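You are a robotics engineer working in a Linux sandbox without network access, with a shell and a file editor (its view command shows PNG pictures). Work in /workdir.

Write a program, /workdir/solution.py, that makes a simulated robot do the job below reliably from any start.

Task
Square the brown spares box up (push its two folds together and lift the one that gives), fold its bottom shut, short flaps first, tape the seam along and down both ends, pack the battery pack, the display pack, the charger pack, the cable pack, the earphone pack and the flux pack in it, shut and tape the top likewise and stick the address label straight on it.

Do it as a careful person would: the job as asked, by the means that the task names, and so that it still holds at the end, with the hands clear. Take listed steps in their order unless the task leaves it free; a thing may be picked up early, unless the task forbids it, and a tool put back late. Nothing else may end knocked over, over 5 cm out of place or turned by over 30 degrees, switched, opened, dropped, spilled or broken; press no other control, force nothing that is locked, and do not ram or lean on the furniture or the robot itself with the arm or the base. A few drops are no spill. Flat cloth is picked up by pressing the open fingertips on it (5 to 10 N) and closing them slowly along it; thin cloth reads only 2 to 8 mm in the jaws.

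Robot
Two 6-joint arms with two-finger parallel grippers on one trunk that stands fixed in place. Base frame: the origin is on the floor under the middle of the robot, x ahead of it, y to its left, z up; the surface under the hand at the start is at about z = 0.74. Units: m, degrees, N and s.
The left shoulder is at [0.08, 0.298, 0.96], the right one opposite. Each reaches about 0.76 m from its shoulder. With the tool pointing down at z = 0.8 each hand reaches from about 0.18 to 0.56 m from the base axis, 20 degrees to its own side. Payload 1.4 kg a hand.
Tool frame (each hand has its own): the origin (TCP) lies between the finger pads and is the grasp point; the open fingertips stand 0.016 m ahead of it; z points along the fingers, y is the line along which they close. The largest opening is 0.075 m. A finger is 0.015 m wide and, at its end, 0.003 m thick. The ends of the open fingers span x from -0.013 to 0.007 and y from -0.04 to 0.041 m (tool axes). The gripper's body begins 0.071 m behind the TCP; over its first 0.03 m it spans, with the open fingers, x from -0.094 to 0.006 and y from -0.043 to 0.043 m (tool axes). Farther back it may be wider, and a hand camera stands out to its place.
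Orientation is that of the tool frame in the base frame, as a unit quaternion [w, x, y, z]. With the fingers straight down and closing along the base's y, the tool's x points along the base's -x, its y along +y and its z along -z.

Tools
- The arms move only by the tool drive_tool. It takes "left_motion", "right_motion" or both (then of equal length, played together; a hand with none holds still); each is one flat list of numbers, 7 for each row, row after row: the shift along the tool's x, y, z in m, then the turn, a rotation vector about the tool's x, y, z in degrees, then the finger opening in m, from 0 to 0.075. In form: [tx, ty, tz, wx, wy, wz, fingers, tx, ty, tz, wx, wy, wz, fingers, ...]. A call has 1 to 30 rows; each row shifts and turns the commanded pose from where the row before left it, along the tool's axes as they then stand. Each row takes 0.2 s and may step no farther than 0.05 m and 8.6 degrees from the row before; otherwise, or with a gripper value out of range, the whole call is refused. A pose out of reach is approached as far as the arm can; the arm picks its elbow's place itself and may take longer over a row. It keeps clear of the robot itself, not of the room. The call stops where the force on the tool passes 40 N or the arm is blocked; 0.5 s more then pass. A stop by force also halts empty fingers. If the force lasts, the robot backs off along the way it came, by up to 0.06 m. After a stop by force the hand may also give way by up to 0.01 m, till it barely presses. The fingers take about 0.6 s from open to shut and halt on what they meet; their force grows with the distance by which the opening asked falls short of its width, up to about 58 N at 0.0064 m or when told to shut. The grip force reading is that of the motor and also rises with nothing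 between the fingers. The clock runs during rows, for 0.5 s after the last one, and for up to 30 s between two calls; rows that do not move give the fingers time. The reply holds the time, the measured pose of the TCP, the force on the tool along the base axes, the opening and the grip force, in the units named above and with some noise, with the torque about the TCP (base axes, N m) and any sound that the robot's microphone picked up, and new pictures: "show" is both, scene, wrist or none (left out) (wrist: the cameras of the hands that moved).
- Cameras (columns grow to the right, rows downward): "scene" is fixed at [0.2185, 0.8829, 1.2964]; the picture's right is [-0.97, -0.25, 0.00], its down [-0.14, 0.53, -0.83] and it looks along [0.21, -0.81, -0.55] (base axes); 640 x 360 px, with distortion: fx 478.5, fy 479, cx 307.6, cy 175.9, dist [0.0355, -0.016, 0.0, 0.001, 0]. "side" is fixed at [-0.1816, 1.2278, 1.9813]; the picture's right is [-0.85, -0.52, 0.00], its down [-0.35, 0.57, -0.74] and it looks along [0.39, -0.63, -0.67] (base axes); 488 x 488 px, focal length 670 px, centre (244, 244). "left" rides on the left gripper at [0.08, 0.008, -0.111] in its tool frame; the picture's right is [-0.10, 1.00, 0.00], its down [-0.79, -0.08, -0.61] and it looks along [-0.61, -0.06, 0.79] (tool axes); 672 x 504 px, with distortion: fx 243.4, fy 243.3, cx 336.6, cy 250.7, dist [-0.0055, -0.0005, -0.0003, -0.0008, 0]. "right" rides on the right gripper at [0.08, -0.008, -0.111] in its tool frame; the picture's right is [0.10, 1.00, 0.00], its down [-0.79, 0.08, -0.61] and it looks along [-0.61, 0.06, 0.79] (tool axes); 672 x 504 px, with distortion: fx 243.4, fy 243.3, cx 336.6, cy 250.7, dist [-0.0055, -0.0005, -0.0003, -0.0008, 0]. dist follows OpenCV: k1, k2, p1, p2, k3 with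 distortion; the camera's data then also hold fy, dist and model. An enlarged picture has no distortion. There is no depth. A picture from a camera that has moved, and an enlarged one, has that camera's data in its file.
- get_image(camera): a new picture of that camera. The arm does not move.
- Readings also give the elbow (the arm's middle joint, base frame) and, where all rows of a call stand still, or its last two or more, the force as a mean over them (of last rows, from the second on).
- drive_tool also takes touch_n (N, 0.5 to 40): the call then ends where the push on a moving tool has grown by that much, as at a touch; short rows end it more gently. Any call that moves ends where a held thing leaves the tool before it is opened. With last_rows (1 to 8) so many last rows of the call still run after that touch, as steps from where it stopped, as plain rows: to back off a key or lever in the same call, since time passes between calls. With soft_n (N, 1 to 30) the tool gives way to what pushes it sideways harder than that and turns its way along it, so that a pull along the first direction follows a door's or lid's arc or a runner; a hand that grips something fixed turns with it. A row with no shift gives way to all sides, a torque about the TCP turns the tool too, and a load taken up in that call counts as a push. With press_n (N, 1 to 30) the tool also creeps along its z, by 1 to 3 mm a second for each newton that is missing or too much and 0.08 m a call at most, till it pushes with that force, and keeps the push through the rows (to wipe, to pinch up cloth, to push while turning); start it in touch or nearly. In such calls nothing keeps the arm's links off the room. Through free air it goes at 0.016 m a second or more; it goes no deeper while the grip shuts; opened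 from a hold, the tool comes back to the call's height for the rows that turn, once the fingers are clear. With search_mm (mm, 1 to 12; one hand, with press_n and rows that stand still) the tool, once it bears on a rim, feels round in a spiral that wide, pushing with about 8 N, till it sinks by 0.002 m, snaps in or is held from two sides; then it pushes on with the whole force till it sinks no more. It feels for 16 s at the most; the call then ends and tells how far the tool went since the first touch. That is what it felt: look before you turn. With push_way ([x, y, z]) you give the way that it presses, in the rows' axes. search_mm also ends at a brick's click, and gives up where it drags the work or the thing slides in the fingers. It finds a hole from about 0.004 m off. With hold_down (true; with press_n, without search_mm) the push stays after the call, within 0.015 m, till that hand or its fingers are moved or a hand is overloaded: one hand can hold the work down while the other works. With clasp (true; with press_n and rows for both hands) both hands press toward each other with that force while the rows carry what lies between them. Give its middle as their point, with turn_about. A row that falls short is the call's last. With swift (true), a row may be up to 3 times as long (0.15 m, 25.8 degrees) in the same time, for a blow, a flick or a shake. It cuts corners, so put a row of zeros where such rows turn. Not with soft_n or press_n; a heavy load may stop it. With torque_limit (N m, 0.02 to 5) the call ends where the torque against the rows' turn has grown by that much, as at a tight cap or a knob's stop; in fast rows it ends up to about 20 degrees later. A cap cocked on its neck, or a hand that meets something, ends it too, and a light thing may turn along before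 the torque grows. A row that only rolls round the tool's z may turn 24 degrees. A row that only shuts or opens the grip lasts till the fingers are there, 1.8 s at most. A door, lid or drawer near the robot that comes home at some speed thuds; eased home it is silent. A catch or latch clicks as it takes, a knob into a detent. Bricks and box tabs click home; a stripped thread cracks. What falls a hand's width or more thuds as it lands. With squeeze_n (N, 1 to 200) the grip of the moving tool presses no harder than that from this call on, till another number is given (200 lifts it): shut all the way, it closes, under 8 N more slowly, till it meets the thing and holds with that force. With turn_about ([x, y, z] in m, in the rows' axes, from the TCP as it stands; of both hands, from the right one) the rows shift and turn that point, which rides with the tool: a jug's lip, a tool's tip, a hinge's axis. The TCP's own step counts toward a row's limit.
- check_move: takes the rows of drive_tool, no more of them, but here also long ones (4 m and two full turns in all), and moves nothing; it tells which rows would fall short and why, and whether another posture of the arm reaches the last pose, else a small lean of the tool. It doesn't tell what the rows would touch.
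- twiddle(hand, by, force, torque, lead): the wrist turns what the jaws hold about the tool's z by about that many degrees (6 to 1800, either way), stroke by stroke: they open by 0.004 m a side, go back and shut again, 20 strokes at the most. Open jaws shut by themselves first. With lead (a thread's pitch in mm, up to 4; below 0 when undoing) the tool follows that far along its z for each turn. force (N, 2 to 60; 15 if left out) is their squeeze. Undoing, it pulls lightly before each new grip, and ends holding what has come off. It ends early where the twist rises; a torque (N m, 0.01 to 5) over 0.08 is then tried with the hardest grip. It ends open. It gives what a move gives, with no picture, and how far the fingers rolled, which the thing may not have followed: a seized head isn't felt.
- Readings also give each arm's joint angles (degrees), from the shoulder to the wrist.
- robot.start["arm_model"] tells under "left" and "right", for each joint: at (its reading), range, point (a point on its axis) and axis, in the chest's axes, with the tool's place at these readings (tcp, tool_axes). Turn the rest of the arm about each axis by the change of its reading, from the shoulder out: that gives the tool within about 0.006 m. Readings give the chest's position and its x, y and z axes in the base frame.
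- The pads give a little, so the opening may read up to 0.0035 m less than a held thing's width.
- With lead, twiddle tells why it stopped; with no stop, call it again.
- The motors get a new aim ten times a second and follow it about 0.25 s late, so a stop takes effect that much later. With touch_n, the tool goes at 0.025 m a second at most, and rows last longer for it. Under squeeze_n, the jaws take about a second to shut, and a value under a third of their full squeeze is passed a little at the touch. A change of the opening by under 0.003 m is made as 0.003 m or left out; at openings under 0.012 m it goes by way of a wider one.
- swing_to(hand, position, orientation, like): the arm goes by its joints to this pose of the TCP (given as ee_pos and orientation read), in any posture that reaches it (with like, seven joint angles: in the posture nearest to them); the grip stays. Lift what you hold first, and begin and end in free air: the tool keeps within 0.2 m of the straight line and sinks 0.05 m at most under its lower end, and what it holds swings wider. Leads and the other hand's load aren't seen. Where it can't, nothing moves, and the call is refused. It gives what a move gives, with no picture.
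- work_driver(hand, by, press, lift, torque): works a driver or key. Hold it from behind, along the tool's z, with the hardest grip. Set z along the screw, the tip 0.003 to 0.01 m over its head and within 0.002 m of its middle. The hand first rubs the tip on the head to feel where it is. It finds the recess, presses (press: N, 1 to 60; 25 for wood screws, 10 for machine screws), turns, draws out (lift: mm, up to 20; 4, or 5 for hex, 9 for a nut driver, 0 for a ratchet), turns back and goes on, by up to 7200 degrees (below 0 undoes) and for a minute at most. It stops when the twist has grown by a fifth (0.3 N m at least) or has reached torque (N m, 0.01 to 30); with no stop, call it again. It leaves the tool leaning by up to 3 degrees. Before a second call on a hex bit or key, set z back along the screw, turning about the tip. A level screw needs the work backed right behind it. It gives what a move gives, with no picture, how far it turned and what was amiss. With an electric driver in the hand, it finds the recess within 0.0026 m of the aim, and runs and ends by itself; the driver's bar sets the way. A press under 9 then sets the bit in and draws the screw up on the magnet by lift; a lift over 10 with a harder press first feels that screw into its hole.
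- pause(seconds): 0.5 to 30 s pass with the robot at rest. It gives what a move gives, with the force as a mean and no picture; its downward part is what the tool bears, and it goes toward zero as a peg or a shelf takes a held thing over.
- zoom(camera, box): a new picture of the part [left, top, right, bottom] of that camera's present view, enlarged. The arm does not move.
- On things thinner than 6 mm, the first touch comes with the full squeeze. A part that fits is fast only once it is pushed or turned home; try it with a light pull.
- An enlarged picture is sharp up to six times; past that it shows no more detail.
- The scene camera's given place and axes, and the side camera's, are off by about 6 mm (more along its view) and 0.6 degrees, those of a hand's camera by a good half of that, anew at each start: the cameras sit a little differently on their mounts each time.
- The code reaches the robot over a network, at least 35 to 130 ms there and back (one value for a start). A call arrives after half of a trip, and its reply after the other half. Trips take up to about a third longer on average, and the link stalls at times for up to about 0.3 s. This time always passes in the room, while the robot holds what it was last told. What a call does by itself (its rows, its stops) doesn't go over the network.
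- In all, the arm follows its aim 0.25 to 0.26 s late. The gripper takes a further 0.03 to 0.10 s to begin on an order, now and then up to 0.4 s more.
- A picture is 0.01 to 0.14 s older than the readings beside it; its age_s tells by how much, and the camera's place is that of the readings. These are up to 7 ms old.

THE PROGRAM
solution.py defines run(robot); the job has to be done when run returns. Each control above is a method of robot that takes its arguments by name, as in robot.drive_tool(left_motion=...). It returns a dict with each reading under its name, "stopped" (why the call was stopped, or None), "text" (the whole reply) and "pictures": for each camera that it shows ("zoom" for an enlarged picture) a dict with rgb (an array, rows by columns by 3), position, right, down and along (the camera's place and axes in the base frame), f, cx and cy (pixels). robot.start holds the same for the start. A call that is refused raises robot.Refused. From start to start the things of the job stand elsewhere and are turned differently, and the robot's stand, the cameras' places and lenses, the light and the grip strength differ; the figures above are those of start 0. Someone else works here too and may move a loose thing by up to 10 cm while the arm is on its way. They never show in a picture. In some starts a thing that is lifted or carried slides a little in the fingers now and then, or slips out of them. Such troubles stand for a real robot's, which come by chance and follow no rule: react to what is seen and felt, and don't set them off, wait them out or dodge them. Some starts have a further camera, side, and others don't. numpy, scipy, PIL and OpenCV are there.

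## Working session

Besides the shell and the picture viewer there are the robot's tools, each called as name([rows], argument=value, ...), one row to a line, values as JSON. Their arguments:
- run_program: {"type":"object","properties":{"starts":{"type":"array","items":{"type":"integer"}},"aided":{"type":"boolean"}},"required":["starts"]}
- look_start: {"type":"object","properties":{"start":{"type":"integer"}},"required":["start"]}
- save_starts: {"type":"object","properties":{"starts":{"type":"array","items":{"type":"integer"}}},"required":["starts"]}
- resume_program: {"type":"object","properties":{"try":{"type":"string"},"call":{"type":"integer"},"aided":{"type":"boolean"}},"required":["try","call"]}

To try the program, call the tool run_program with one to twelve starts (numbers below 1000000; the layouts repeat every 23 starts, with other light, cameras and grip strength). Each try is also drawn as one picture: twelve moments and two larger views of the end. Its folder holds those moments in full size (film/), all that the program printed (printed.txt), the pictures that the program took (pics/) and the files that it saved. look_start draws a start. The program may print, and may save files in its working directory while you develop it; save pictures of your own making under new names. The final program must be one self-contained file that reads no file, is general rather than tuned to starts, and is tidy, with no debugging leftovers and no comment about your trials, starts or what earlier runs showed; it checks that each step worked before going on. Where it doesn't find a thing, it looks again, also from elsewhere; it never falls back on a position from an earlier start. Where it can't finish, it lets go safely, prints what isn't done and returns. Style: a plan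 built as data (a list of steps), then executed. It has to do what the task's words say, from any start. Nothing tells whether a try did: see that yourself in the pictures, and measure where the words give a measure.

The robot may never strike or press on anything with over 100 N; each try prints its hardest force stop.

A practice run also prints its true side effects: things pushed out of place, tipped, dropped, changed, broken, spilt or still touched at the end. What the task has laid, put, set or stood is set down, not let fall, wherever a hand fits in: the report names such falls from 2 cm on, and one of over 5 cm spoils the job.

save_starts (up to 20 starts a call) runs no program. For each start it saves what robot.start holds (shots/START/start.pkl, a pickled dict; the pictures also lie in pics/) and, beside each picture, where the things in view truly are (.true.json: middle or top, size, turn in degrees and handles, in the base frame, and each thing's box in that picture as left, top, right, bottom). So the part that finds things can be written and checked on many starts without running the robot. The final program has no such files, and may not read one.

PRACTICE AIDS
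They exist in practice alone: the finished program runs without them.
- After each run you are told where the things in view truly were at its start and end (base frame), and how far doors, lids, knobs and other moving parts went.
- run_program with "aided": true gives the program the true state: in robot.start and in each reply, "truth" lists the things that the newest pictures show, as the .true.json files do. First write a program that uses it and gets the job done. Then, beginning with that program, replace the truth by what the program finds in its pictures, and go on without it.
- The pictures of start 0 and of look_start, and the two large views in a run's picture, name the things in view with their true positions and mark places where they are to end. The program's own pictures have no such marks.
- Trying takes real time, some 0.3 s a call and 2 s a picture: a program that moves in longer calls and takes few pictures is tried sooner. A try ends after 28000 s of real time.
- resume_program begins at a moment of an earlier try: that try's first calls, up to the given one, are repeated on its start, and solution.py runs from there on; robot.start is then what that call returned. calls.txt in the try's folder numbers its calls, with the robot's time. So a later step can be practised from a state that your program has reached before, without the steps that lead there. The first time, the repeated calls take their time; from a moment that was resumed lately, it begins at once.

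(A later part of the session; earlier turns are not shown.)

```bash
cd /workdir && cat prog/b_see.py
```

```text
# ---------------------------------------------------------------- pictures

COLUMNS, ROWS = 672, 504
LENS = vec(0.08, 0.008, -0.111)
JITTER = vec(0.25, 0.25, 0.25, 0.001, 0.001, 0.001)
Fit = namedtuple('Fit', 'values spread share count shifts')


def hidden(pixels, opening):
    """Whether these pixels of a hand camera may be covered by its own gripper."""
    k = opening / OPEN
    half = np.interp(pixels[..., 1], (194, 195, 320, 365, 430, ROWS), (-1, 10 + 68 * k, 100 + 90 * k, 110 + 85 * k, 160, 100))
    aside = np.abs(pixels[..., 0] - 338)
    return (aside < half) & ((aside > 60 * k - 11) | (pixels[..., 1] > 322))


def sample(image, pixels):
    pixels = pixels.astype(np.float32)
    return cv2.remap(image, pixels[..., 0], pixels[..., 1], cv2.INTER_LINEAR)


def ramp(value, zero, one):
    return np.clip((value - zero) * (1 / (one - zero)), 0, 1)


class View:
    """A picture of a hand camera, and where it was taken."""

    def __init__(self, arm, picture):
        self.arm, self.reading = arm, arm.reading
        self.lens = picture['f'], picture.get('fy', picture['f']), picture['cx'], picture['cy'], *picture.get('dist', [0] * 4)[:4]
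        place, axes = arm.ideal().chain(arm.reading)[2:]
        self.mount = axes.T @ (picture['position'] - place), axes.T @ np.column_stack([picture[k] for k in ('right', 'down', 'along')])
        self.rgb = np.array(picture['rgb'], np.uint8)
        r, g, b = cv2.split(np.log(cv2.GaussianBlur(self.rgb.astype(np.float32), (0, 0), 0.8) + 4))
        self.logs = np.stack([r - g, g - b, np.maximum(np.maximum(r, g), b)])
        self.clear = (~hidden(np.stack(np.meshgrid(range(COLUMNS), range(ROWS)), -1), arm.width)).astype(np.uint8)
        self.shift = np.zeros(6)
        self.place = self.axes = self.basis = None
        self.locate()

    def tints(self):
        """How much redder, yellower and lighter than the table each pixel is, as logarithms. Glare is no bluer than white."""
        tints = self.logs - self.arm.cast.astype(np.float32)[:, None, None]
        for k, least in enumerate(WHITE_TINT):
            np.maximum(tints[k], least, out=tints[k], where=self.rgb[..., k] > 245)
        tints[2, self.rgb[..., 1] > 245] = GLARE
        return tints

    def tints_at(self, points):
        tints, visible = self.spread_out(cv2.merge(list(self.tints())), points)
        return tints[visible].T

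    def locate(self):
        """Sets the camera's pose from the arm's calibration, and how that pose depends on it."""
        errors = self.arm.errors
        points, lines, place, axes = self.arm.chain(self.reading + errors[:6])
        self.place = place + axes @ (self.mount[0] + errors[9:12])
        self.axes = axes @ rotation(errors[6:9]) @ self.mount[1]
        one, none = np.eye(3), np.zeros((3, 3))
        swings = (np.radians(np.cross(about, self.place - at)).T for about, at in ((lines, points), (one, points[0])))
        self.basis = np.block([[np.transpose(lines), axes, none, one, none], [next(swings), none, axes, next(swings), one]])

    def project(self, points, shift=None):
        shift = self.shift if shift is None else shift
        d = (points - self.place - shift[3:]) @ (rotation(shift[:3]) @ self.axes)
        fx, fy, cx, cy, k1, k2, p1, p2 = self.lens
        x, y = (d[..., k] / np.maximum(d[..., 2], 0.01) for k in (0, 1))
        r = np.minimum(x * x + y * y, 4)
        k = 1 + k1 * r + k2 * r * r
        return np.stack([cx + fx * (x * k + 2 * p1 * x * y + p2 * (r + 2 * x * x)),
                         cy + fy * (y * k + p1 * (r + 2 * y * y) + 2 * p2 * x * y)], -1)

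    def outline(self, pixels, spacing):
        """Points on the outline of projected convex solids, each a mix of two corners, and their normals."""
        mask = np.zeros((2 * ROWS, 2 * COLUMNS), np.uint8)
        found, first = [np.zeros((0, 5))], 0
        for corners in pixels:
            hull = cv2.convexHull(corners.astype(np.float32), returnPoints=False)[:, 0]
            cv2.fillConvexPoly(mask, np.round(np.clip(corners[hull], -3000, 3000) * 16).astype(np.int32), 1, shift=3)
            for i, j in zip(hull, np.roll(hull, -1)):
                side = corners[j] - corners[i]
                count = round(min(norm(side), 900) / spacing)
                found += [[(first + i, first + j, (k + 0.5) / count, side[1] / norm(side), -side[0] / norm(side))] for k in range(count)]
            first += len(corners)
        found = np.concatenate(found)
        if len(found):
            at, normals = mix(np.concatenate(pixels), found), found[:, 3:]
            filled = [sample(mask, 2 * (at + k * normals)[None])[0] > 0 for k in (-3, 1.2, 5)]
            framed = (at > 6).all(1) & (at < (COLUMNS - 7, ROWS - 7)).all(1)
            found = found[filled[0] & ~filled[1] & ~filled[2] & framed & (sample(self.clear, at[None])[0] > 0)]
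        return found

    def seek(self, member, at, normals, reach):
        """How far along each normal a thing's colour ends, and how sure that is."""
        steps = np.arange(-reach - 4, reach + 4.1, 0.5)
        pixels, side = at[:, None] + steps[:, None] * normals[:, None], normals[:, None, ::-1] * (1.3, -1.3)
        inside, rgb = (sum(sample(image, pixels + k * side) / np.float32(3) for k in (-1, 0, 1)) for image in (member, self.rgb))
        band, clear = cv2.blur(inside, (6, 1)), sample(self.clear, pixels)
        score = np.roll(band, 5, 1) * (1 - np.roll(band, -5, 1)) * np.roll(clear, -6, 1) * np.roll(clear, 6, 1)
        score = (score * np.exp(-0.25 * (steps / reach) ** 2))[:, 8:-8]
        slope, index = np.sum((np.roll(rgb, 1, 1) - np.roll(rgb, -1, 1)) ** 2, 2), np.arange(len(steps))
        peak = (slope * (np.abs(index - 8 - score.argmax(1)[:, None]) <= 4)).argmax(1)
        slope = slope * (np.abs(index - peak[:, None]) <= 2) + 1e-6
        return slope @ steps / slope.sum(1), score.max(1)

    def spread_out(self, image, points):
        """The image's values at a grid of points in the room, and whether each is in view."""
        pixels = self.project(points)
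        return sample(image, pixels), (sample(self.clear, pixels) > 0) & ((points - self.place) @ self.axes[:, 2] > 0.02)


def mix(corners, found):
    return corners[found[:, 0].astype(int)] * (1 - found[:, 2:3]) + corners[found[:, 1].astype(int)] * found[:, 2:3]


def align(views, model, guess, spread, colour, reaches=(22, 14, 8, 5, 3, 3), learn=False, spacing=7):
    """Fits the values of a model made of convex solids to the outline of its colour in the views.

    The cameras may shift within the doubt of the arms' calibration; with learn, that is updated.
    """
    guess, spread, n, m = vec(*guess), vec(*spread), len(guess), len(DOUBT)
    arms = list(dict.fromkeys(view.arm for view in views))
    size = n + m * len(arms) + 6 * len(views)
    maps = np.zeros((len(views), n + 6, size))
    for k, view in enumerate(views):
        a, b = n + m * arms.index(view.arm), n + m * len(arms) + 6 * k
        maps[k, :n, :n], maps[k, n:, a:a + m], maps[k, n:, b:b + 6] = np.diag(spread), view.basis @ view.arm.doubt, np.diag(JITTER)
    members, state, nudges = [colour(*view.tints()) for view in views], np.zeros(size), np.concatenate([spread, JITTER]) * 1e-3
    for reach in reaches:
        values = guess + spread * state[:n]
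        solids = model(*values)
        corners = [np.concatenate(solids)] + [np.concatenate(model(*(values + d))) for d in np.diag(nudges[:n])]
        slopes, misses, sure = [np.zeros((0, size))], [[]], [[]]
        for view, member, own in zip(views, members, maps):
            shift = own[n:] @ state
            pixels = [view.project(c, shift) for c in corners] + [view.project(corners[0], shift + d) for d in np.diag(nudges[n:])]
            found = view.outline(np.split(pixels[0], np.cumsum([len(s) for s in solids])[:-1]), spacing)
            if len(found):
                offset, score = view.seek(member, mix(pixels[0], found), found[:, 3:], reach)
                slope = np.array([(mix(p - pixels[0], found) * found[:, 3:]).sum(1) for p in pixels[1:]]).T / nudges
                slopes, misses, sure = slopes + [slope @ own], misses + [-offset], sure + [score]
        slopes, misses, sure = np.concatenate(slopes), np.concatenate(misses), np.concatenate(sure) > 0.35
        change = np.zeros(size)
        for k in range(8):
            weights = sure / (1 + ((misses + slopes @ change) / max(reach * 0.8 ** k / 2, 0.8)) ** 2) ** 2 / (2 + reach ** 2 / 4)
            normal = slopes.T @ (slopes * weights[:, None]) + np.eye(size)
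            change = -np.linalg.solve(normal, slopes.T @ (weights * misses) + state)
        state = state + change
    good, left = sure & (np.abs(misses + slopes @ change) < 1.6), np.linalg.inv(normal)
    if learn:
        for k, arm in enumerate(arms):
            part = slice(n + m * k, n + m * k + m)
            arm.correct(arm.doubt @ state[part], arm.doubt @ np.linalg.cholesky(left[part, part]))
        for view, shift in zip(views, state[n + m * len(arms):].reshape(-1, 6) * JITTER):
            view.shift = shift
            view.locate()
    return Fit(guess + spread * state[:n], spread * np.sqrt(np.diag(left)[:n]), good.sum() / max(len(good), 1), good.sum(), maps[:, n:] @ state)


class Viewpoints:
    """A stock of postures of one arm, above the table and on its own side, to look from."""

    def __init__(self, arm):
        angles = np.random.default_rng(0).uniform((-25, -25, 45, -10, 40, -110), (60, 80, 150, 82, 140, 110), (120000, 6))
        hull, (places, axes) = arm.hull(angles), arm.forward(angles, LENS * (1, arm.side, 1))
        low, high, (elbow, wrist) = (hull * (1, arm.side, 1)).min(1), hull.max(1), arm.chain(angles)[0][2:4]
        safe = (low > (0.17, 0.03, LOW_CLEAR)).all(1) & (low[:, 2] < 1.17) & (high[:, 0] < 0.54) & (axes[:, 2, 2] < -0.6)
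        safe &= (hull[..., 1].min(1) > -0.37) & (elbow[:, 1] > -0.35) & (wrist[:, 1] > -0.31) & (wrist[:, 1] * arm.side > 0.07)
        mount = np.column_stack([(-0.1 * arm.side, 1, 0), (-0.79, -0.08 * arm.side, -0.61), (-0.61, -0.06 * arm.side, 0.79)])
        self.arm, self.angles, self.places, self.axes, self.low = arm, angles[safe], places[safe], axes[safe] @ mount, low[safe, 2]

    def missed(self, points):
        """For each posture, the share of the points that its camera would not see."""
        d = (points[None] - self.places[:, None]) @ self.axes
        pixels = (336, 251) + 243 * d[..., :2] / np.maximum(d[..., 2:], 0.01)
        framed = (pixels > 25).all(2) & (pixels < (COLUMNS - 25, ROWS - 25)).all(2)
        return 1 - (framed & ~hidden(pixels + (0, 18), self.arm.opening + 0.012) & ~hidden(pixels, 0)).mean(1)

    def best(self, points, floor, stand=None, avoid=()):
        """A near posture that shows the points, from about this stand and unlike the ones to avoid."""
        cost = 20 * self.missed(points) + np.abs(self.angles - self.arm.wanted).max(1) / 150 + 100 * (self.low < floor)
        cost += 4 * np.linalg.norm(self.places - points.mean(0), axis=1)
        if stand is not None:
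            cost += 8 * np.linalg.norm(self.places - stand, axis=1)
        for angles in avoid:
            cost += 4 * np.exp(-np.sum(((self.angles - angles) / (15, 25, 30, 25, 30, 70)) ** 2, 1) / 2)
        return self.angles[cost.argmin()]


# ---------------------------------------------------------------- shapes and colours

LENGTH, WIDTH, HALF, FLAP, CARD = 0.22, 0.15, 0.048, 0.076, 0.004
CUBE = np.array([(i, j, k) for i in (0, 1) for j in (0, 1) for k in (0, 1)], float)


def block(corner, a, b, c):
    return corner + CUBE @ np.array([a, b, c])


def tube(shear, flaps):
    """Walls and flaps: x along the length, z toward the end with the first four of the eight flaps."""
    x, y = X * LENGTH / 2, heading(shear) * WIDTH / 2
    corners, solids = [-x - y, x - y, x + y, y - x], []
    for k in range(4):
        p, q = corners[k], corners[(k + 1) % 4]
        along = unit(q - p)
        out, half, slot = cross(along, Z), HALF - CARD * (k % 2), 0.001 + 0.003 * (k % 2)
        solids.append(block(p - half * Z, q - p, out * CARD, 2 * half * Z))
        for end, fold in ((Z, flaps[k]), (-Z, flaps[4 + k])):
            face = out * cos(fold) + end * sin(fold)
            solids.append(block(p + slot * along + half * end + (out - face) * CARD / 2, q - p - 2 * slot * along,
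                                face * CARD, (end * cos(fold) - out * sin(fold)) * FLAP))
    return np.array(solids)


def lying_tube(x, y, yaw, shear, flaps=(0,) * 8):
    u = heading(yaw)
    return tube(shear, flaps) @ np.array([u, Z, cross(u, Z)]) + vec(x, y, TABLE + CARD + WIDTH / 2 * sin(shear))


def box_shape(middle, flaps, x, y, yaw, shear):
    """The box standing with its middle at that height, or without one lying on a long wall."""
    return list(lying_tube(x, y, yaw, shear, flaps)) if middle is None else placed(tube(shear, flaps), x, y, yaw, middle)


CARD_TINT, GRIPPER_TINT, WHITE_TINT, GLARE = vec(0.163, 0.165, -0.3), vec(-0.04, -0.12, -1.5), (-0.05, -0.15), 1


def brown(red, yellow, light):
    return ramp(red + yellow, 0.1, 0.22) * ramp(red, 0.02, 0.09) * ramp(red + yellow, 0.8, 0.6)


def cream(red, yellow, light):
    return ramp(cv2.magnitude(red, yellow), 0.1, 0.05) * ramp(light, -0.8, -0.5)


def tabletop(red, yellow, light):
    """The table's colour, or less surely a glare that may hide it."""
    return np.maximum(cream(red, yellow, light), 0.75 * (light == GLARE) * ramp(yellow, 0.1, 0.05)).astype(np.float32)


def blue(red, yellow, light):
    return ramp(yellow, -0.18, -0.3) * ramp(red, -0.06, -0.14)


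def black(red, yellow, light):
    return ramp(light, -0.45, -0.8) * ramp(cv2.magnitude(red + 0.05, yellow + 0.12), 0.25, 0.15)


def white(red, yellow, light):
    return ramp(cv2.magnitude(red - WHITE_TINT[0], yellow - WHITE_TINT[1]), 0.1, 0.05) * ramp(light, -0.5, -0.2)


def orange(red, yellow, light):
    return ramp(red, 0.18, 0.28) * ramp(yellow, 0, 0.15) * ramp(yellow / np.maximum(red, 0.1), 3, 2)


def green(red, yellow, light):
    return ramp(red, -0.1, -0.2) * ramp(yellow, -0.24, -0.14)


def purple(red, yellow, light):
    return ramp(yellow, -0.18, -0.3) * ramp(red, -0.07, -0.01)


def scarlet(red, yellow, light):
    return ramp(red - np.maximum(yellow, 0), 0.15, 0.4)


def printed(colour):
    """A colour together with the white print on it."""
    def both(red, yellow, light):
        return np.maximum(colour(red, yellow, light), ramp(cv2.magnitude(red, yellow), 0.07, 0.13) * (1 - brown(red, yellow, light)) * ramp(light, -0.9, -0.6))
    return both


Pack = namedtuple('Pack', 'width length height colour')
PACKS = {'battery': Pack(0.05, 0.07, 0.022, blue), 'display': Pack(0.05, 0.068, 0.024, black),
         'charger': Pack(0.046, 0.06, 0.036, white), 'cable': Pack(0.042, 0.072, 0.028, orange),
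         'earphone': Pack(0.048, 0.056, 0.03, green), 'flux': Pack(0.042, 0.042, 0.032, purple)}


def placed(solids, x, y, yaw, z=TABLE):
    return [solid @ rotation(-yaw * Z) + vec(x, y, z) for solid in solids]


def brick(x0, x1, y0, y1, z0, z1):
    return block(vec(x0, y0, z0), (x1 - x0) * X, (y1 - y0) * Y, (z1 - z0) * Z)


def disc(x, y, radius, z0, z1):
    return np.array([vec(x, y, z) + radius * heading(yaw) for z in (z0, z1) for yaw in range(0, 360, 15)])


def pack_shape(pack):
    """Only the top of the white pack differs enough from the table."""
    return [brick(-pack.width / 2, pack.width / 2, -pack.length / 2, pack.length / 2, (pack.height - 0.001) * (pack.colour is white), pack.height)]


GUN_SHAPE = [np.vstack([brick(-0.149, -0.021, -0.03, -0.008, 0.017, 0.041), brick(-0.149, -0.021, -0.026, -0.012, 0.013, 0.045)]),
             disc(0.039, 0.0083, 0.038, 0.054, 0.055)]
UPTURNED_GUN = [np.minimum(GUN_SHAPE[0] * (1, -1, 1) - 0.009 * Z, (-0.04, 1, 1)), np.minimum(disc(0.039, -0.0083, 0.038, 0.051, 0.052), (1, -0.026, 1))]
GUN_OUTLINE = [GUN_SHAPE[0], disc(0.039, 0.0075, 0.055, 0, 0.055), brick(-0.02, 0.154, -0.063, -0.005, 0, 0.055)]
LABEL_SHAPE = [brick(-0.0382, 0.0382, -0.0574, 0.0574, 0.0755, 0.0758)]

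CELL = 0.004
GRID = np.stack(np.meshgrid(np.arange(0.1, 0.9, CELL), np.arange(-0.7, 0.75, CELL), 0.0, indexing='ij'), -1)[:, :, 0]


def plan_view(views, colour, z):
    """The mean of a colour over the views, on a level plane."""
    total = seen = 0
    for view in views:
        values, visible = view.spread_out(colour(*view.tints()), GRID + z * Z)
        weight = visible * ramp(np.linalg.norm(GRID + z * Z - view.place, axis=2) / (view.place[2] - z), 3.5, 1.5)
        total, seen = total + values * weight, seen + weight
    return (total / np.maximum(seen, 0.3)).astype(np.float32)


def cells(points):
    """Places as the columns and rows of a plan view."""
    return (np.asarray(points)[..., :2] - GRID[0, 0, :2])[..., ::-1] / CELL


def cell_of(point):
    return tuple(np.clip(np.round(cells(point)[::-1]).astype(int), 0, np.array(GRID.shape[:2]) - 1))


def distance_to(mask):
    return cv2.distanceTransform((~mask).astype(np.uint8), cv2.DIST_L2, 5) * CELL


def range_from(point):
    return np.linalg.norm(GRID - level(point, 0), axis=2)


def footprint(solids, margin=0.0, shape=GRID.shape[:2]):
    """The cells of a plan view that lie under the solids."""
    mask = np.zeros(shape, np.uint8)
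    for solid in solids:
        cv2.fillConvexPoly(mask, cv2.convexHull(np.round(cells(solid) * 8).astype(np.int32)), 1, shift=3)
    return distance_to(mask > 0) <= margin


def route(toll, prize, start):
    """The cheapest way from the start, with a toll for each cell passed and a price for ending there."""
    far, toll = prize.astype(np.float32), toll.astype(np.float32)
    for _ in range(250):
        for kernel, length in ((cv2.MORPH_CROSS, 1), (cv2.MORPH_RECT, 1.42)):
            far = np.minimum(far, cv2.erode(far, cv2.getStructuringElement(kernel, (3, 3))) + toll * np.float32(length))
    way = [cell_of(start)]
    while far[way[-1]] < prize[way[-1]] - 0.1 and len(way) < 400:
        i, j = way[-1]
        way.append(min(((i + a, j + b) for a in (-1, 0, 1) for b in (-1, 0, 1) if a or b),
                       key=lambda cell: far[cell] + toll[i, j] * np.hypot(cell[0] - i, cell[1] - j)))
    return np.array([GRID[cell] for cell in way])


def radius_of(shape):
    return np.linalg.norm(np.concatenate(shape) * FLAT, axis=1).max()


def find_shape(image, shape, yaws):
    """The place and yaw at which a shape stands out most in a plan view, and how much."""
    half, best = int(radius_of(shape) / CELL) + 6, (-1,)
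    for yaw in yaws:
        inner, outer = (footprint(placed(shape, *GRID[half, half, :2], yaw), margin, (2 * half + 1,) * 2) for margin in (0, 0.016))
        rim = outer & ~inner
        score = cv2.filter2D(image, -1, inner / inner.sum() - 0.6 * rim / rim.sum(), borderType=cv2.BORDER_CONSTANT)
        cell = np.unravel_index(score.argmax(), score.shape)
        best = max(best, (score[cell], *GRID[cell][:2], yaw))
    return vec(*best[1:]), best[0]


def find_edge(image, places, inward, half):
    """The one of these places where a straight edge of the image's bright part lies, and the way inward."""
    def contrast(line):
        place, way = line
        points = place + np.linspace(-half, half, 80)[:, None] * cross(Z, way)
        return np.diff(sample(image, cells([points - 0.008 * way, points + 0.008 * way])), axis=0).sum()
    return max(((place, heading(inward + turn)) for place in places for turn in range(-10, 11)), key=contrast)


def patch(x0, x1, y0, y1, z=TABLE):
    return np.array([(x, y, z) for x in np.linspace(x0, x1, 4) for y in np.linspace(y0, y1, 4)])
```

```bash
cd /workdir && cat prog/c_job.py
```

```text
# ---------------------------------------------------------------- the job


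class Job:
    """What is known about the things on the table, and the ways to look at them."""

    def __init__(self, robot):
        self.body = Body(robot)
        self.left, self.right = self.arms = self.body.arms
        self.stock = {arm: Viewpoints(arm) for arm in self.arms}
        self.survey, self.drags = [], []
        self.box = self.middle = self.grip = self.carried = None
        self.flaps, self.floor = np.zeros(8), LOW_CLEAR

    def box_outline(self):
        return box_shape(self.middle, self.flaps, *self.box)

    def picture(self, arm):
        return View(arm, self.body.call('get_image', camera=arm.name)['pictures'][arm.name])

    def look(self, targets, avoid=(), floor=None):
        """Takes each hand to where it sees its points, and a picture there."""
        floor = floor or self.floor
        self.body.rise(*targets, height=floor + 0.01)
        self.body.swing({arm: self.stock[arm].best(points, floor, avoid=[view.reading for view in avoid if view.arm is arm])
                         for arm, points in targets.items()}, floor)
        return [self.picture(arm) for arm in targets]

    def hover(self, goals):
        return self.body.hover(goals, self.floor + 0.01)

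    def rise(self, *arms):
        return self.body.rise(*arms, height=self.floor + 0.01)

    def park(self, *arms):
        """Takes the hands up and out to their own sides."""
        if arms:
            self.hover({arm: Goal(vec(0.3, 0.28 * arm.side, 0.98), frame(0.35 * X - Z, -X)) for arm in arms})

    def sight(self, arm, shapes, colour, pose, yaws, region):
        """Looks at a thing where it was last seen, and farther round if it is not there. Tells its pose and which shape it shows."""
        views = []
        for reach, leniency in ((0.04, 0), (0.13, 0), (0.13, 0), (0.3, 0), (0.13, 0.15)):
            around = patch(-reach, reach, -reach, reach) + level(pose, 0)
            for _ in range(2):
                views += self.look({arm: around}, views)
            for kind, shape in enumerate(shapes):
                likely = ramp(range_from(pose) - radius_of(shape), 10 * reach, 0) * (range_from(pose) < reach + 0.16 + leniency)
                found = find(views, shape, colour, region * likely, yaws, leniency)
                if found is not None:
                    return found, kind
        raise Trouble('it is not where it was')


def balance(views, measure, tint):
    """Sets each camera's colour cast so that what is measured in its views has this tint, as a rule."""
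    for arm in {view.arm for view in views}:
        arm.cast = arm.cast + np.median(np.hstack([measure(view).reshape(3, -1) for view in views if view.arm is arm]), 1) - tint


def find(views, shape, colour, region, yaws, leniency=0.0):
    """The place and yaw of a thing that lies on the table within the region, or None."""
    low, high = np.concatenate(shape).min(0), np.concatenate(shape).max(0)
    body = printed(colour) if low[2] == 0 else colour
    image = plan_view(views, body, TABLE + high[2]) * region
    if body is not colour:
        tinted = cv2.GaussianBlur(plan_view(views, colour, TABLE + high[2] / 2), (0, 0), 0.015 / CELL)
        image = image * plan_view(views, body, TABLE + 0.003) * ramp(tinted, 0.05, 0.25)
    for _ in range(5):
        guess, score = find_shape(image, shape, yaws)
        turns = (0, 90) if 0 < abs((high - low) @ (X - Y)) < 0.035 else (0,)
        fit = max((align(views, lambda *pose: placed(shape, *pose), guess + turn * Z, (0.015, 0.015, 20), body, (20, 14, 8, 5, 3, 3), spacing=4)
                   for turn in turns), key=lambda fit: fit.share)
        log('find', colour.__name__, guess, score, fit.values, fit.share, fit.count)
        if score > 0.15 and fit.share + leniency > np.interp(score, (0.45, 0.65), (0.6, 0.4)) and fit.count > 15:
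            return fit.values
        image = image * ~footprint(placed(shape, *guess), 0.01)
    return None


def calibrate(job):
    """Finds the flat box, and from many views of it the errors of the joints and camera mounts."""
    for arm in job.arms:
        arm.opening = 0
    views, middle = [], patch(0.2, 0.66, -0.26, 0.3)
    for _ in range(2):
        views += job.look({arm: middle for arm in job.arms}, views, CLEAR)
    balance(views, lambda view: view.tints()[:, 440:500, 300:400], GRIPPER_TINT)
    rough = find_shape(plan_view(views, brown, TABLE + 0.008), lying_tube(0, 0, 0, 2), range(-150, 30, 4))[0]
    fit = align(views, lying_tube, (*rough, 2), (0.02, 0.02, 5, 0.01), brown, (30, 22, 14, 8, 5, 3, 3))
    log('rough', rough, fit[:4])
    corners = lying_tube(*fit.values).reshape(-1, 3)
    corners = corners[cv2.convexHull(corners[:, :2].astype(np.float32), returnPoints=False)[:, 0]]
    for k in range(10):
        ends = {arm: corners[corners[:, 1] * arm.side > fit.values[1] * arm.side] for arm in job.arms}
        views += job.look({arm: corners if k < 5 else ends[arm] for arm in job.arms}, views)
    inside = placed([patch(-0.15, 0.15, -0.09, 0.09, 0.008)], *fit.values[:3])[0][None]
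    balance(views, lambda view: view.tints_at(inside), CARD_TINT)
    fit = align(views, lying_tube, fit.values, (0.02, 0.02, 5, 0.01), brown, (30, 22, 14, 8, 5))
    fit = align(views, lying_tube, fit.values, (1e-4, 1e-4, 0.02, 0.01), brown, (30, 22, 14, 8, 5, 3, 3), learn=True)
    log('fine', fit[:4])
    job.survey, job.box = views, fit.values


def fixtures(job, top):
    """The cells that are off the table or under something that is not to be moved."""
    movable = [placed(pack_shape(PACKS[name]), *pose)[0] for name, pose in job.packs.items()]
    taken = (top < 0.6) & ~footprint([*movable, *lying_tube(*job.box), *placed(GUN_OUTLINE, *job.gun)], 0.025) & job.table
    taken |= footprint(placed(LABEL_SHAPE, *job.label))
    return ~job.table | (GRID[..., 1] > 0.6) | (cv2.morphologyEx(taken.astype(np.uint8), cv2.MORPH_OPEN, np.ones((11, 11))) > 0)


def survey(job):
    """Looks over the table till its edges, the tape gun, the label and all packs are found."""
    views, sides = [], {job.left: patch(0.2, 0.75, 0.05, 0.6), job.right: patch(0.22, 0.78, -0.5, 0)}
    for _ in range(3):
        for _ in range(3):
            views += job.look(sides, views, CLEAR)
        seen = job.survey + views
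        top = plan_view(seen, tabletop, TABLE)
        near, way = find_edge(top, [vec(x, 0, 0) for x in np.arange(0.11, 0.48, 0.002)], 0, 0.42)
        side, left = find_edge(top, [near + 0.3 * way + y * Y for y in np.arange(-0.64, -0.3, 0.002)], 90, 0.27)
        job.edge, job.wall, job.depth = near[0], side[1], (GRID - near) @ way
        job.table = (job.depth > 0) & (job.depth < 0.65) & ((GRID - side) @ left > 0)
        job.gun = find(seen, GUN_SHAPE, scarlet, job.table & (GRID[..., 1] < 0.1), range(-180, 180, 8))
        job.label = find(seen, LABEL_SHAPE, white, job.table & (GRID[..., 1] < job.wall + 0.26), range(-180, 0, 10))
        if job.gun is not None and job.label is not None:
            job.loose = job.table & (job.depth < 0.5) & (GRID[..., 1] > job.wall + 0.25) & (GRID[..., 1] < 0.66)
            job.loose &= ~footprint(placed(GUN_SHAPE, *job.gun), 0.04)
            job.packs = {name: find(seen, pack_shape(pack), pack.colour, job.loose, range(0, 180, 15)) for name, pack in PACKS.items()}
            log('survey', job.edge, job.wall, job.gun, job.label, job.packs)
            if all(pose is not None for pose in job.packs.values()):
                job.fixed = fixtures(job, top)
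                return
        job.survey = []
    raise Trouble('the tape gun, the label or a pack was not found')
```

```bash
cd /workdir && cat prog/d_packs.py && cat tmp/off.py tmp/fx.py
```

```text
# ---------------------------------------------------------------- moving the packs

DRAG_REACH, PACK_TILT, PACK_DEPTH = 0.65, 9, 0.009


def pack_solid(name, pose):
    return placed(pack_shape(PACKS[name]._replace(colour=None)), *pose)[0]


def neighbours(job, name):
    return [pack_solid(*other) for other in job.packs.items() if other[0] != name]


def locate_pack(job, name):
    pose, pack = job.packs[name], PACKS[name]
    job.packs[name] = job.sight(job.left if pose[1] > -0.03 else job.right, [pack_shape(pack)], pack.colour, pose,
                                range(0, 180, 15), (job.loose | (range_from(pose) < 0.06)) & ~footprint(neighbours(job, name)))[0]
    return job.packs[name]


def still_there(job, arm, name):
    """Whether the hand, just over a pack, sees no bare table where its top should be."""
    pack, view = PACKS[name], job.picture(arm)
    top = patch(-1, 1, -1, 1, 1) * (pack.width / 2 - 0.009, pack.length / 2 - 0.009, pack.height)
    bare, visible = view.spread_out(cv2.blur(cream(*view.tints()), (9, 9)), np.array(placed([top], *job.packs[name])))
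    log('bare', visible.sum(), (bare[visible] > 0.6).sum())
    return (bare[visible] > 0.6).sum() <= 0.2 * visible.sum()


def grasp_offset(name):
    """A pack is held off its middle, toward the wall that it will lie at, so that the hand fits in the box."""
    return min(0.017, PACKS[name].length / 2 - 0.01)


def pack_grasp(name, pose, turn, tilt):
    x = heading(pose[2] + turn)
    return Goal(level(pose, TABLE + PACKS[name].height - PACK_DEPTH) + grasp_offset(name) * x, frame(sin(tilt) * x - cos(tilt) * Z, x))


def raised(goal, height):
    return goal._replace(place=goal.place + height * Z)


def reachable(arm, goal, margin=4):
    """Whether the arm gets to the goal and a little above it."""
    return arm.margin(goal) > margin and arm.margin(raised(goal, 0.03)) > margin


def find_grasp(job, name):
    """The turn and tilt with which the left hand can take a pack by its width, or None if it is too far or hemmed in."""
    pack, pose, others = PACKS[name], job.packs[name], footprint(neighbours(job, name) + job.box_outline())
    jaws = brick(grasp_offset(name) - 0.016, grasp_offset(name) + 0.012, -pack.width / 2 - 0.016, pack.width / 2 + 0.016, 0, 0)
    turns = [turn for turn in (90, -90, 0, 180)[:2 if pack.length > pack.width else 4]
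             if not (others & footprint(placed([jaws], *pose + turn * Z))).any()]
    for tilt in (9, 3, 15, -3, -9, 21, -15, 27, -21):
        goals = {turn: pack_grasp(name, pose, turn, tilt) for turn in turns}
        good = [turn for turn in turns if reachable(job.left, goals[turn])]
        if good:
            return min(good, key=lambda turn: abs(job.left.solve(goals[turn])[5])), tilt
    return None


def obstacles(job, name):
    """Everything that a pack could run into."""
    return footprint(neighbours(job, name) + placed(GUN_OUTLINE, *job.gun) + job.box_outline()) | job.fixed


def holds(arm, name):
    return -0.007 < arm.width - PACKS[name].width < 0.004


def pick_up(job, name, turn, tilt):
    """Takes a pack from the table with the left hand. False if it is not held."""
    body, arm = job.body, job.left
    goal = pack_grasp(name, job.packs[name], turn, tilt)._replace(opening=PACKS[name].width + 0.022)
    over = job.hover({arm: goal}) and body.reach(arm, raised(goal, 0.03), 0.03) < 0.012
    if over and still_there(job, arm, name) and body.reach(arm, goal) < 0.006:
        rep('pick', arm)
        if body.grip(arm, 0, squeeze_n=14) and holds(arm, name):
            body.move({arm: raised(goal, 0.03)._replace(opening=0)}, 0.015)
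            if holds(arm, name) and job.rise(arm) and holds(arm, name):
                job.carried = name, job.packs[name], turn, tilt
                return True
    rep('MISSED', arm)
    body.grip(arm, goal.opening, squeeze_n=200)
    job.rise(arm)
    return False


def set_down(job, name, pose, turn, tilt):
    body, arm, goal = job.body, job.left, pack_grasp(name, pose, turn, tilt)
    job.hover({arm: goal})
    if holds(arm, name):
        body.move({arm: raised(goal, 0.02)})
        body.move({arm: raised(goal, -0.002)}, 0.008)
    body.grip(arm, PACKS[name].width + 0.018, squeeze_n=200)
    job.rise(arm)
    job.packs[name], job.carried = pose, None


def free_place(job, name, zone, turn, tilt):
    """A pose outside the zone where the held pack can be set down and taken up again, or None."""
    room = distance_to(obstacles(job, name) | ~job.loose)
    barred = (room < 0.052) | (distance_to(zone) < 0.054) | (range_from(job.left.shoulder) > 0.49)
    cost = np.abs(GRID[..., 0] - 0.3) - 0.3 * np.minimum(GRID[..., 1], 0.5) - 6 * np.minimum(room, 0.07) + 9 * barred
    for _ in range(12):
        cell = np.unravel_index(cost.argmin(), cost.shape)
        if cost[cell] > 5:
            break
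        for roll in (60, -60, 90, -90, 30, -30, 0):
            pose = vec(*GRID[cell][:2], yaw_of(job.left.shoulder - GRID[cell]) + roll - turn)
            if all(reachable(job.left, pack_grasp(name, pose, turn, angle), 6) for angle in (tilt, PACK_TILT)):
                return pose
        cost += 9 * (range_from(GRID[cell]) < 0.02)
    return None


def drag_way(job, name, zone):
    """A way for a pack out of the zone, if possible to where the left hand can take it."""
    taken, outline = obstacles(job, name), footprint([pack_solid(name, (*GRID[14, 14, :2], job.packs[name][2]))], 0, (29, 29))
    gap = distance_to(cv2.dilate(taken.astype(np.uint8), outline.astype(np.uint8)) > 0)
    reach = [range_from(arm.shoulder) for arm in job.arms]
    toll = 1 + 12 * ramp(gap, 0.02, 0) + 40 * (gap == 0) + 1000 * (distance_to(job.fixed) < 0.025) + 100 * (np.minimum(*reach) > DRAG_REACH)
    prize = 80 * (reach[0] > 0.455) + 100 * reach[0] + 150 * ramp(gap, 0.03, 0.01) + 1e5 * ((distance_to(zone) < 0.054) | (reach[0] > DRAG_REACH))
    prize += 1000 * ((GRID[..., 0] < 0.27) | (range_from(job.packs[name]) < 0.025) | (distance_to(~job.loose) < 0.035))
    return route(toll, prize, job.packs[name])


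def slide(body, paths, press):
    """Presses fingertips on something and takes it along their paths."""
    body.move({arm: path[0] for arm, path in paths.items()}, 0.006)
    pressed = {}
    for arm, path in paths.items():
        pulls = [0.45 * (b.place - a.place) / max(norm(b.place - a.place), 0.005) for a, b in zip(path, path[1:])]
        pressed[arm] = [goal._replace(force=press * (pull - Z)) for goal, pull in zip(path[:1] + path + path[-1:], [0, 0] + pulls + pulls[-1:])]
    body.play(pressed)
    body.move({arm: path[-1]._replace(place=arm.at()) for arm, path in paths.items()}, rows=2)


def drag(job, name, way):
    """Slides a pack along a way, or as far along it as one arm reaches, with a fingertip on its top.

    The fingertip goes deeper each time that it has left the pack where it was.
    """
    ranges = {arm: np.linalg.norm((way - arm.shoulder) * FLAT, axis=1) for arm in job.arms}
    reach = max(DRAG_REACH + 0.035, min(ranges[arm][0] for arm in job.arms) + 0.01)
    arm, way = max(((arm, way[np.cumprod(ranges[arm] < reach) > 0]) for arm in job.arms), key=lambda part: len(part[1]))
    if reach > 0.77:
        raise Trouble(f'the {name} pack is out of reach')
    places = way[np.linspace(0, len(way) - 1, len(way) // 3 + 2).astype(int)] + (TABLE + PACKS[name].height) * Z
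    paths = [[Goal(p, arm.lean(p + 0.015 * Z, -Z, side * cross(Z, p - arm.shoulder), most=2.2), 0) for p in places] for side in (-arm.side, arm.side)]
    path = max(paths, key=lambda path: min(min(arm.margin(goal) for goal in path), 3))
    log('way', way[::max(len(way) // 5, 1), :2], way[-1])
    job.park(*(other for other in job.arms if other is not arm and other.at()[1] * other.side < 0.2))
    if job.hover({arm: path[0]}) and job.body.move({arm: raised(path[0], 0.018)}) and still_there(job, arm, name):
        depth = 0.002 * min(sum(norm(start - way[0]) < 0.012 for start in job.drags), 4)
        slide(job.body, {arm: [raised(goal, -depth) for goal in path]}, 7)
        job.drags.append(way[0])
        rep('dragged', arm)
        job.packs[name] = vec(*arm.at()[:2], job.packs[name][2])
    job.rise(arm)


def clear_zone(job, zone):
    """Moves the packs out of a part of the table."""
    misses = dict.fromkeys(PACKS, 0)
    for _ in range(20):
        inside = [name for name, pose in job.packs.items() if (footprint([pack_solid(name, pose)]) & zone).any()]
        if not inside:
            return
        name = min(inside, key=lambda name: norm(job.packs[name][:2] - job.left.shoulder[:2]))
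        if not (footprint([pack_solid(name, locate_pack(job, name))]) & zone).any():
            continue
        grasp = find_grasp(job, name)
        place = grasp and free_place(job, name, zone, *grasp)
        log('clear', name, job.packs[name], grasp, place)
        if place is None or misses[name] % 3 == 2:
            drag(job, name, drag_way(job, name, zone))
        elif pick_up(job, name, *grasp):
            set_down(job, name, place, *grasp)
        misses[name] += 1
        locate_pack(job, name)
        log('now', job.packs[name], DEV['T'].get(name + ' pack', {}).get('centre'), DEV['T'].get(name + ' pack', {}).get('tilt'))
    raise Trouble('the packs are still in the way')
"""offline access to the program and to a run's pictures"""
import glob,pickle,os,sys,json,time
exec(''.join(open(f).read() for f in sorted(glob.glob('/workdir/prog/?_*.py'))))
np.set_printoptions(suppress=True,precision=4,linewidth=200)
def log(*a): print(*[np.round(x,4) if isinstance(x,(float,np.ndarray)) else x for x in a])
def rdir(n,s=None): return sorted(glob.glob(f'/workdir/runs/{n:03d}_start{"*" if s is None else s}'))[0]
def raw(n,s=None):
    out=[]
    with open(rdir(n,s)+'/shots.pkl','rb') as f:
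        while True:
            try: P=pickle.load(f)
            except EOFError: return out
            out.append(P)
def rgb(P): return cv2.imdecode(P['jpg'],1)
def views(n,s=None,sel=lambda P:True,errors_from=-1):
    R=raw(n,s); arms={'left':Arm('left',1),'right':Arm('right',-1)}; out=[]
    for P in R:
        if P['cam'] in arms and not P['zoom'] and sel(P):
            a=arms[P['cam']]; a.__dict__.update(P["arms"][a.name]); a.errors=np.r_[a.errors,np.zeros(18-len(a.errors))]; v=View(a,dict(P,rgb=rgb(P))); v.n=P['n']; v.truth={t['name'].replace('brown spares ',''):t for t in P['truth'] or []}; out.append(v)
    for a in arms.values(): a.__dict__.update(R[errors_from]["arms"][a.name]); a.errors=np.r_[a.errors,np.zeros(18-len(a.errors))]
    for v in out: v.locate()
    return out
def truth(V):
    T={}
    for v in V: T.update(v.truth)
    return T
def tile(ims,cols,w=None,labels=None,out='/workdir/tmp/m.png'):
    ims=[np.clip(i,0,255).astype(np.uint8) for i in ims]; ims=[np.dstack([i]*3) if i.ndim==2 else i for i in ims]
    w=w or ims[0].shape[1]; ims=[cv2.resize(i,(w,round(w*i.shape[0]/i.shape[1])),interpolation=cv2.INTER_AREA if w<i.shape[1] else cv2.INTER_CUBIC) for i in ims]; h=max(i.shape[0] for i in ims)
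    ims=[np.ascontiguousarray(np.pad(i,((0,h-i.shape[0]),(0,0),(0,0)))) for i in ims]
    for i,l in zip(ims,labels or []): cv2.putText(i,str(l),(3,13),0,0.45,(255,255,0))
    while len(ims)%cols: ims.append(ims[0]*0)
    cv2.imwrite(out,np.vstack([np.hstack(ims[i:i+cols]) for i in range(0,len(ims),cols)])[...,::-1])
def draw(v,solids,im=None,col=(0,255,0)):
    im=np.ascontiguousarray(np.clip(v.rgb,0,255).astype(np.uint8)) if im is None else im
    for s in solids:
        p=v.project(np.asarray(s)); cv2.polylines(im,[np.round(cv2.convexHull(np.clip(p,-3000,3000).astype(np.float32))*8).astype(np.int32)],True,col,1,cv2.LINE_AA,3)
    return im
def up(im): return im[::-1,::-1]
if os.path.exists('/workdir/tmp/m.png'): os.remove('/workdir/tmp/m.png')
import warnings; warnings.simplefilter('ignore')
def mosaic(V,z,res=0.003,x=(0.1,0.9),y=(-0.62,0.68)):
    G=np.stack(np.meshgrid(np.arange(*x,res),np.arange(*y,res),z,indexing='ij'),-1)[:,:,0]; S=[]
    for v in V:
        im,ok=v.spread_out(v.rgb,G); ok&=np.linalg.norm(G-v.place,axis=2)<3*(v.place[2]-z); ok&=(G-v.place)@v.axes[:,2]>0.05
        S.append(np.where(ok[...,None],im,np.nan))
    im=np.clip(up(np.nan_to_num(np.nanmedian(S,0))),0,255).astype(np.uint8).copy()
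    for a in np.arange(np.ceil(x[0]*10)/10,x[1],0.1): cv2.putText(im,f'-{a:.1f}',(0,int((x[1]-a)/res)+3),0,0.33,(255,0,0))
    for a in np.arange(np.ceil(y[0]*10)/10,y[1],0.1): cv2.putText(im,f'|{a:.1f}',(int((y[1]-a)/res)-1,im.shape[0]-4),0,0.33,(255,0,0))
    return im
SURVEYS=[(60,s) for s in (0,1,2,4,5,6,8,9,10,11)]
def crop(v,p,half,im=None,size=110):
    c=v.project(np.array(p,float)); r=half*243/max((p-v.place)@v.axes[:,2],0.02)
    M=np.array([[size/2/r,0,size/2-c[0]*size/2/r],[0,size/2/r,size/2-c[1]*size/2/r]])
    return cv2.warpAffine(np.clip(v.rgb if im is None else im,0,255).astype(np.uint8),M,(size,size),flags=cv2.INTER_CUBIC)
def sees(v,p): return sample(v.clear,v.project(np.array(p,float))[None,None])[0,0]>0 and (p-v.place)@v.axes[:,2]>0.05

exec(open('/workdir/tmp/lay.py').read().split("\n",1)[1].split("if __name__")[0].replace('def truth','def truth0').replace('V(','vec(').replace('az(','heading('))
def survey(r,s):
    V=views(r,s)[:30]; T={**truth0(s),**truth(V)}; t=T['box']; u=heading(t['yaw']); w=cross(Z,u); c=vec(*t['centre'])+0.075*u
    for v in V: v.arm.cast=np.zeros(3)
    P=np.array([[c+a*u+b*w+0.008*Z for a in np.linspace(-.15,.15,4) for b in np.linspace(-.09,.09,4)]]); balance(V,lambda v:v.tints_at(P),CARD_TINT); return V,T
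import base64,zlib
def saved(n,s=None,step=None):
    L=[l.split() for l in open(rdir(n,s)+'/state.txt')]; l=[l for l in L if step is None or l[0]==str(step)][-1]
    return pickle.loads(zlib.decompress(base64.b64decode(l[2])))
def arms_of(S):
    A=Arm('left',1),Arm('right',-1)
    for a,d in zip(A,S['arms']): a.__dict__.update(d)
    return A
exec(open('/workdir/tmp/off.py').read())
def load(r,s,step=2):
    S=saved(r,s,step); V=views(r,s,lambda P:P['n']<=S['n']); j=object.__new__(Job); j.__dict__.update(S['job']); j.left,j.right=j.arms=arms_of(S); return j,V
if __name__=='__main__':
    j,V=load(105,121); print(len(V),[a.cast for a in j.arms])
    top=plan_view(V,cream,TABLE)
    L=[v for v in V if v.arm.name=='left']
    print([round(float((v.rgb.min(2)>245).mean()),2) for v in L])
    ims=[up(top)*255,up(j.fixed)*255]
    for v in L[-3:]: ims+=[v.rgb,cream(*v.tints())*255]
    tile(ims,4,330)
```

```bash
cd /workdir && grep -v "find purple \[0.1 -0.7" runs/106_start127/log.txt | cut -c1-190 | tail -n 40
```

```text
[0] ==== 0 find the box  clock 0
[7] rough [0.32 0.08 -86] ([0.3203 0.08668 -84.45 2] [0.006902 0.004876 0.8353 0.009999] 0.9038 329)
[38] fine ([0.3261 0.0922 -84.97 2] [9.998e-05 9.996e-05 0.01997 0.009995] 0.8409 2173)
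[38] done T: c= front=None yaw=None tilt=None th=[]  cpu 4.681
[38] ==== 1 find the other things  clock 70.7
[48] find scarlet [0.488 -0.192 4] 0.6892 [0.4885 -0.1917 7.377] 0.9187 1503
[48] find white [0.512 -0.356 -90] 0.8498 [0.5103 -0.3517 -92.48] 0.9172 399
[48] find blue [0.388 0.516 165] 0.7472 [0.3864 0.5163 157.6] 0.8845 360
[48] find black [0.604 0.452 45] 0.7718 [0.6072 0.4559 32.07] 0.8801 301
[48] find white [0.412 0.372 75] 0.7976 [0.4129 0.3726 83.47] 0.9761 613
[48] find orange [0.556 0.156 165] 0.5484 [0.5576 0.1552 157.8] 0.8455 635
[48] find green [0.568 0.304 150] 0.6927 [0.571 0.303 151.8] 0.8845 513
[48] find purple [0.528 0.072 90] 0.8156 [0.5294 0.07052 91.82] 0.9255 609
[48] survey 0.236 -0.436 [0.4885 -0.1917 7.377] [0.5103 -0.3517 -92.48] {'battery': array([  0.3864,   0.5163, 157.5727]), 'display': array([ 0.6072,  0.4559, 32.0683]), 'charger': array([ 0
[48] done T: c= front=None yaw=None tilt=None th=[]  cpu 12.61
[48] ==== 2 move the packs out of the way  clock 86.5
[52] find orange [0.556 0.156 150] 0.5571 [0.5571 0.1523 158.5] 0.6806 98
[52] clear cable [0.5571 0.1523 158.5] (-90 9) [0.304 0.44 0.6969]
[56] bare 16 0
[58] pick l tip [0.562 0.168 0.759] e [-0 -0 1] F (0.3 -0.4 -0.3) g 0.064
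[72] find orange [0.304 0.436 0] 0.7451 [0.3047 0.4351 0.5708] 0.9825 168
[72] now [0.3047 0.4351 0.5708] None None
[76] find purple [0.532 0.068 90] 0.9345 [0.5341 0.06843 91.75] 1 124
[76] clear flux [0.5341 0.06843 91.75] (180 9) [0.296 0.536 -254.3]
[81] bare 16 0
[84] pick l tip [0.532 0.058 0.765] e [-2 1 1] F (-4.8 1.2 1.6) g 0.064
[88] TEXT (heard: thud stopped in row 3 (left hand): the held thing left the tool; the commanded pose is now the measured one)
[110] TROUBLE it is not where it was
```

```bash
cd /workdir && cat prog/i_pack.py && cat prog/z_plan.py
```

```text
# ---------------------------------------------------------------- turning the box over and packing it

LYING = TABLE + CARD + WIDTH / 2


def tip_over(job, pivot, heights, middle):
    """Lifts the box between two fingertips through these heights, so that it swings round them, and sets it down."""
    yaw = job.box[2]
    take_between(job, pivot, yaw, 5.5)
    for height in heights:
        job.body.move(clasp(job, level(pivot, height), yaw, 0, 5.5), 0.008, 3)
        peek('tip')
    job.body.move(clasp(job, level(middle, heights[-1]), yaw, 0, 5.5), 0.012)
    job.body.move(clasp(job, middle, yaw, 0, 5.5), 0.008)
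    let_go(job, middle, yaw)
    peek()


def turn_over(job):
    """Turns the box by two quarter turns, its taped end first toward the robot and then down."""
    stilts, lying, upright = (STILTS, job.flaps), (None, job.flaps), (UPRIGHT, np.roll(job.flaps, 4))
    for _ in range(5):
        if job.middle == STILTS:
            shove(job, *CROSSWISE)
            job.floor, v = 1.0, heading(job.box[2] + 90)
            tip_over(job, level(job.box, STILTS - 0.009) + 0.035 * v, (0.89, 0.925), level(job.box, LYING + 0.032))
            job.box[:2], job.middle = job.box[:2] - 0.009 * v[:2], None
            locate_box(job, stilts)
        else:
            job.floor, v = 0.93, heading(job.box[2] + 90)
            pivot = level(job.box, LYING - 0.017) + 0.035 * v
            tip_over(job, pivot, (0.82, 0.835, 0.848, 0.856), level(pivot, UPRIGHT + 0.034))
            job.box, (job.middle, job.flaps) = vec(*(pivot - 0.017 * v)[:2], job.box[2], 180 - job.box[3]), upright
            locate_box(job, lying)
        if job.middle == UPRIGHT:
            return
    raise Trouble('the box does not turn over')


def for_packing(job):
    """A pose of the box with its length toward the left shoulder, at which that hand reaches into both its rows."""
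    x, shoulder = site(job, 0.4, 0, -36)[0], job.left.shoulder
    y = shoulder[1] - np.sqrt(max(0.468 ** 2 - (x - shoulder[0]) ** 2, 0.22 ** 2))
    return x, y, min(atan(y - shoulder[1], x - shoulder[0]) + 8, -32)


def set_for_packing(job):
    shove(job, *for_packing(job))
    job.park(job.right)


def fetch(job, name):
    """Takes a pack in the left hand, so that it will hang level in the box. A far one is first brought nearer."""
    zone, misses = footprint(job.box_outline(), 0.02), 0
    for _ in range(12):
        locate_pack(job, name)
        grasp = find_grasp(job, name)
        log('fetch', name, job.packs[name], grasp)
        if grasp is None or misses == 3:
            drag(job, name, drag_way(job, name, zone))
            misses = 0
        elif pick_up(job, name, *grasp):
            place = None if abs(grasp[1] - PACK_TILT) <= 6 else free_place(job, name, zone, *grasp)
            if place is None:
                return
            set_down(job, name, place, *grasp)
        else:
            misses += 1
    raise Trouble(f'the {name} pack does not stay in the hand')


def lower_in(job, name, along, row, base):
    """Takes the held pack down between the flaps, moves it against the wall of its row and lets it go.

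    False if it slipped out before it was over the box.
    """
    body, arm, pack = job.body, job.left, PACKS[name]
    out, low = 0.069 - pack.length / 2 + grasp_offset(name), TABLE + CARD + base + pack.height - PACK_DEPTH
    near = np.clip(0.8, low + 0.006, low + 0.028)

    def goal(across, z):
        middle, u, v = rim(job)
        place = level(middle, z) + along * u + across * row * v
        return Goal(place, arm.lean(place, 0.16 * row * v - Z + 3 * max(along, 0) * u, row * v, 4))

    def gets_to(stage):
        body.reach(arm, stage, 0.015)
        miss = arm.at() - stage.place
        return holds(arm, name) and max(norm(miss[:2]), miss[2]) < 0.013

    for _ in range(3):
        job.hover({arm: goal(0.025, 0.96)})
        way = [(0.03, 0.915), (out - 0.008, 0.885), (out - 0.008, 0.845), (out - 0.008, near + 0.012)]
        if holds(arm, name) and all(gets_to(goal(*stage)) for stage in way):
            rep('near', arm)
            body.move({arm: goal(out + 0.003, near)}, rows=3)
            body.move({arm: goal(out + 0.001, low - 0.002)}, 0.008)
            rep('low', arm)
            body.grip(arm, pack.width + 0.007, squeeze_n=200)
            body.move({arm: goal(out - 0.005, 0.88)}, 0.02)
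            body.move({arm: goal(0.03, 0.96)})
            return True
        rep('BLOCKED', arm)
        job.rise(arm)
        if not holds(arm, name):
            middle, u, v = rim(job)
            job.packs[name][:2] = arm.at()[:2]
            return abs((arm.at() - middle) @ u) < LENGTH / 2 and abs((arm.at() - middle) @ v) < WIDTH / 2
        locate_box(job)
        job.park(job.right)
    raise Trouble(f'the {name} pack does not go into the box')


def put_in(job, name, along, row, base):
    """Packs one pack: along the box from its middle, in the far (1) or near (-1) row, on something this high."""
    job.floor = CLEAR
    for _ in range(3):
        fetch(job, name)
        packed, job.carried = lower_in(job, name, along, row, base), None
        if packed:
            del job.packs[name]
            locate_box(job)
            job.park(job.right)
            packrep(job)
            return
    raise Trouble(f'the {name} pack is not in the box')


PLAN = [
    ('find the box', calibrate),
    ('find the other things', survey),
    ('move the packs out of the way', make_room),
    ('square the box up', square_up),
    ('stand it bottom up', stand_up),
    ('fold the short bottom flaps', fold_short_flaps),
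    ('lay the tape gun ready', turn_gun),
    ('turn the box for taping', shove, *FOR_TAPE),
    ('fold the long bottom flaps', fold_long_flaps),
    ('tape the bottom', tape),
    ('turn the box over', turn_over),
    ('stand it for packing', set_for_packing),
    ('pack the battery pack', put_in, 'battery', 0.063, 1, 0.004),
    ('pack the display pack', put_in, 'display', -0.004, 1, 0),
    ('pack the charger pack', put_in, 'charger', -0.004, -1, 0),
    ('pack the cable pack', put_in, 'cable', -0.004, 1, 0.024),
    ('pack the earphone pack', put_in, 'earphone', 0.063, -1, 0.004),
    ('pack the flux pack', put_in, 'flux', -0.004, -1, 0.036),
    ('turn the box for its short flaps', shove, *CROSSWISE),
    ('fold the short top flaps', fold_short_flaps),
    ('turn the box for taping', shove, *FOR_TAPE),
    ('fold the long top flaps', fold_long_flaps),
    ('tape the top', tape),
    ('turn the box for the label', set_for_label),
    ('put the tape gun back', return_gun),
    ('stick the label on', stick_label),
    ('smooth the label down', smooth_label),
]


def give_up(job):
    """Sets down whatever is held and takes both hands clear."""
    if job.grip:
        lay_gun(job, job.berth)
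    if job.carried:
        set_down(job, *job.carried)
    for arm in job.arms:
        job.body.grip(arm, OPEN, squeeze_n=200)
    job.park(*job.arms)


def run(robot):
    job = Job(robot)
    for number, (name, step, *arguments) in enumerate(PLAN):
        try:
            step(job, *arguments)
        except (Trouble, robot.Refused, ValueError, LookupError, cv2.error) as trouble:
            print(f'Could not {name}: {trouble}.')
            print('Not done: ' + '; '.join(entry[0] for entry in PLAN[number:]) + '.')
            give_up(job)
            return
    print('The box is packed, taped and labelled.')
```

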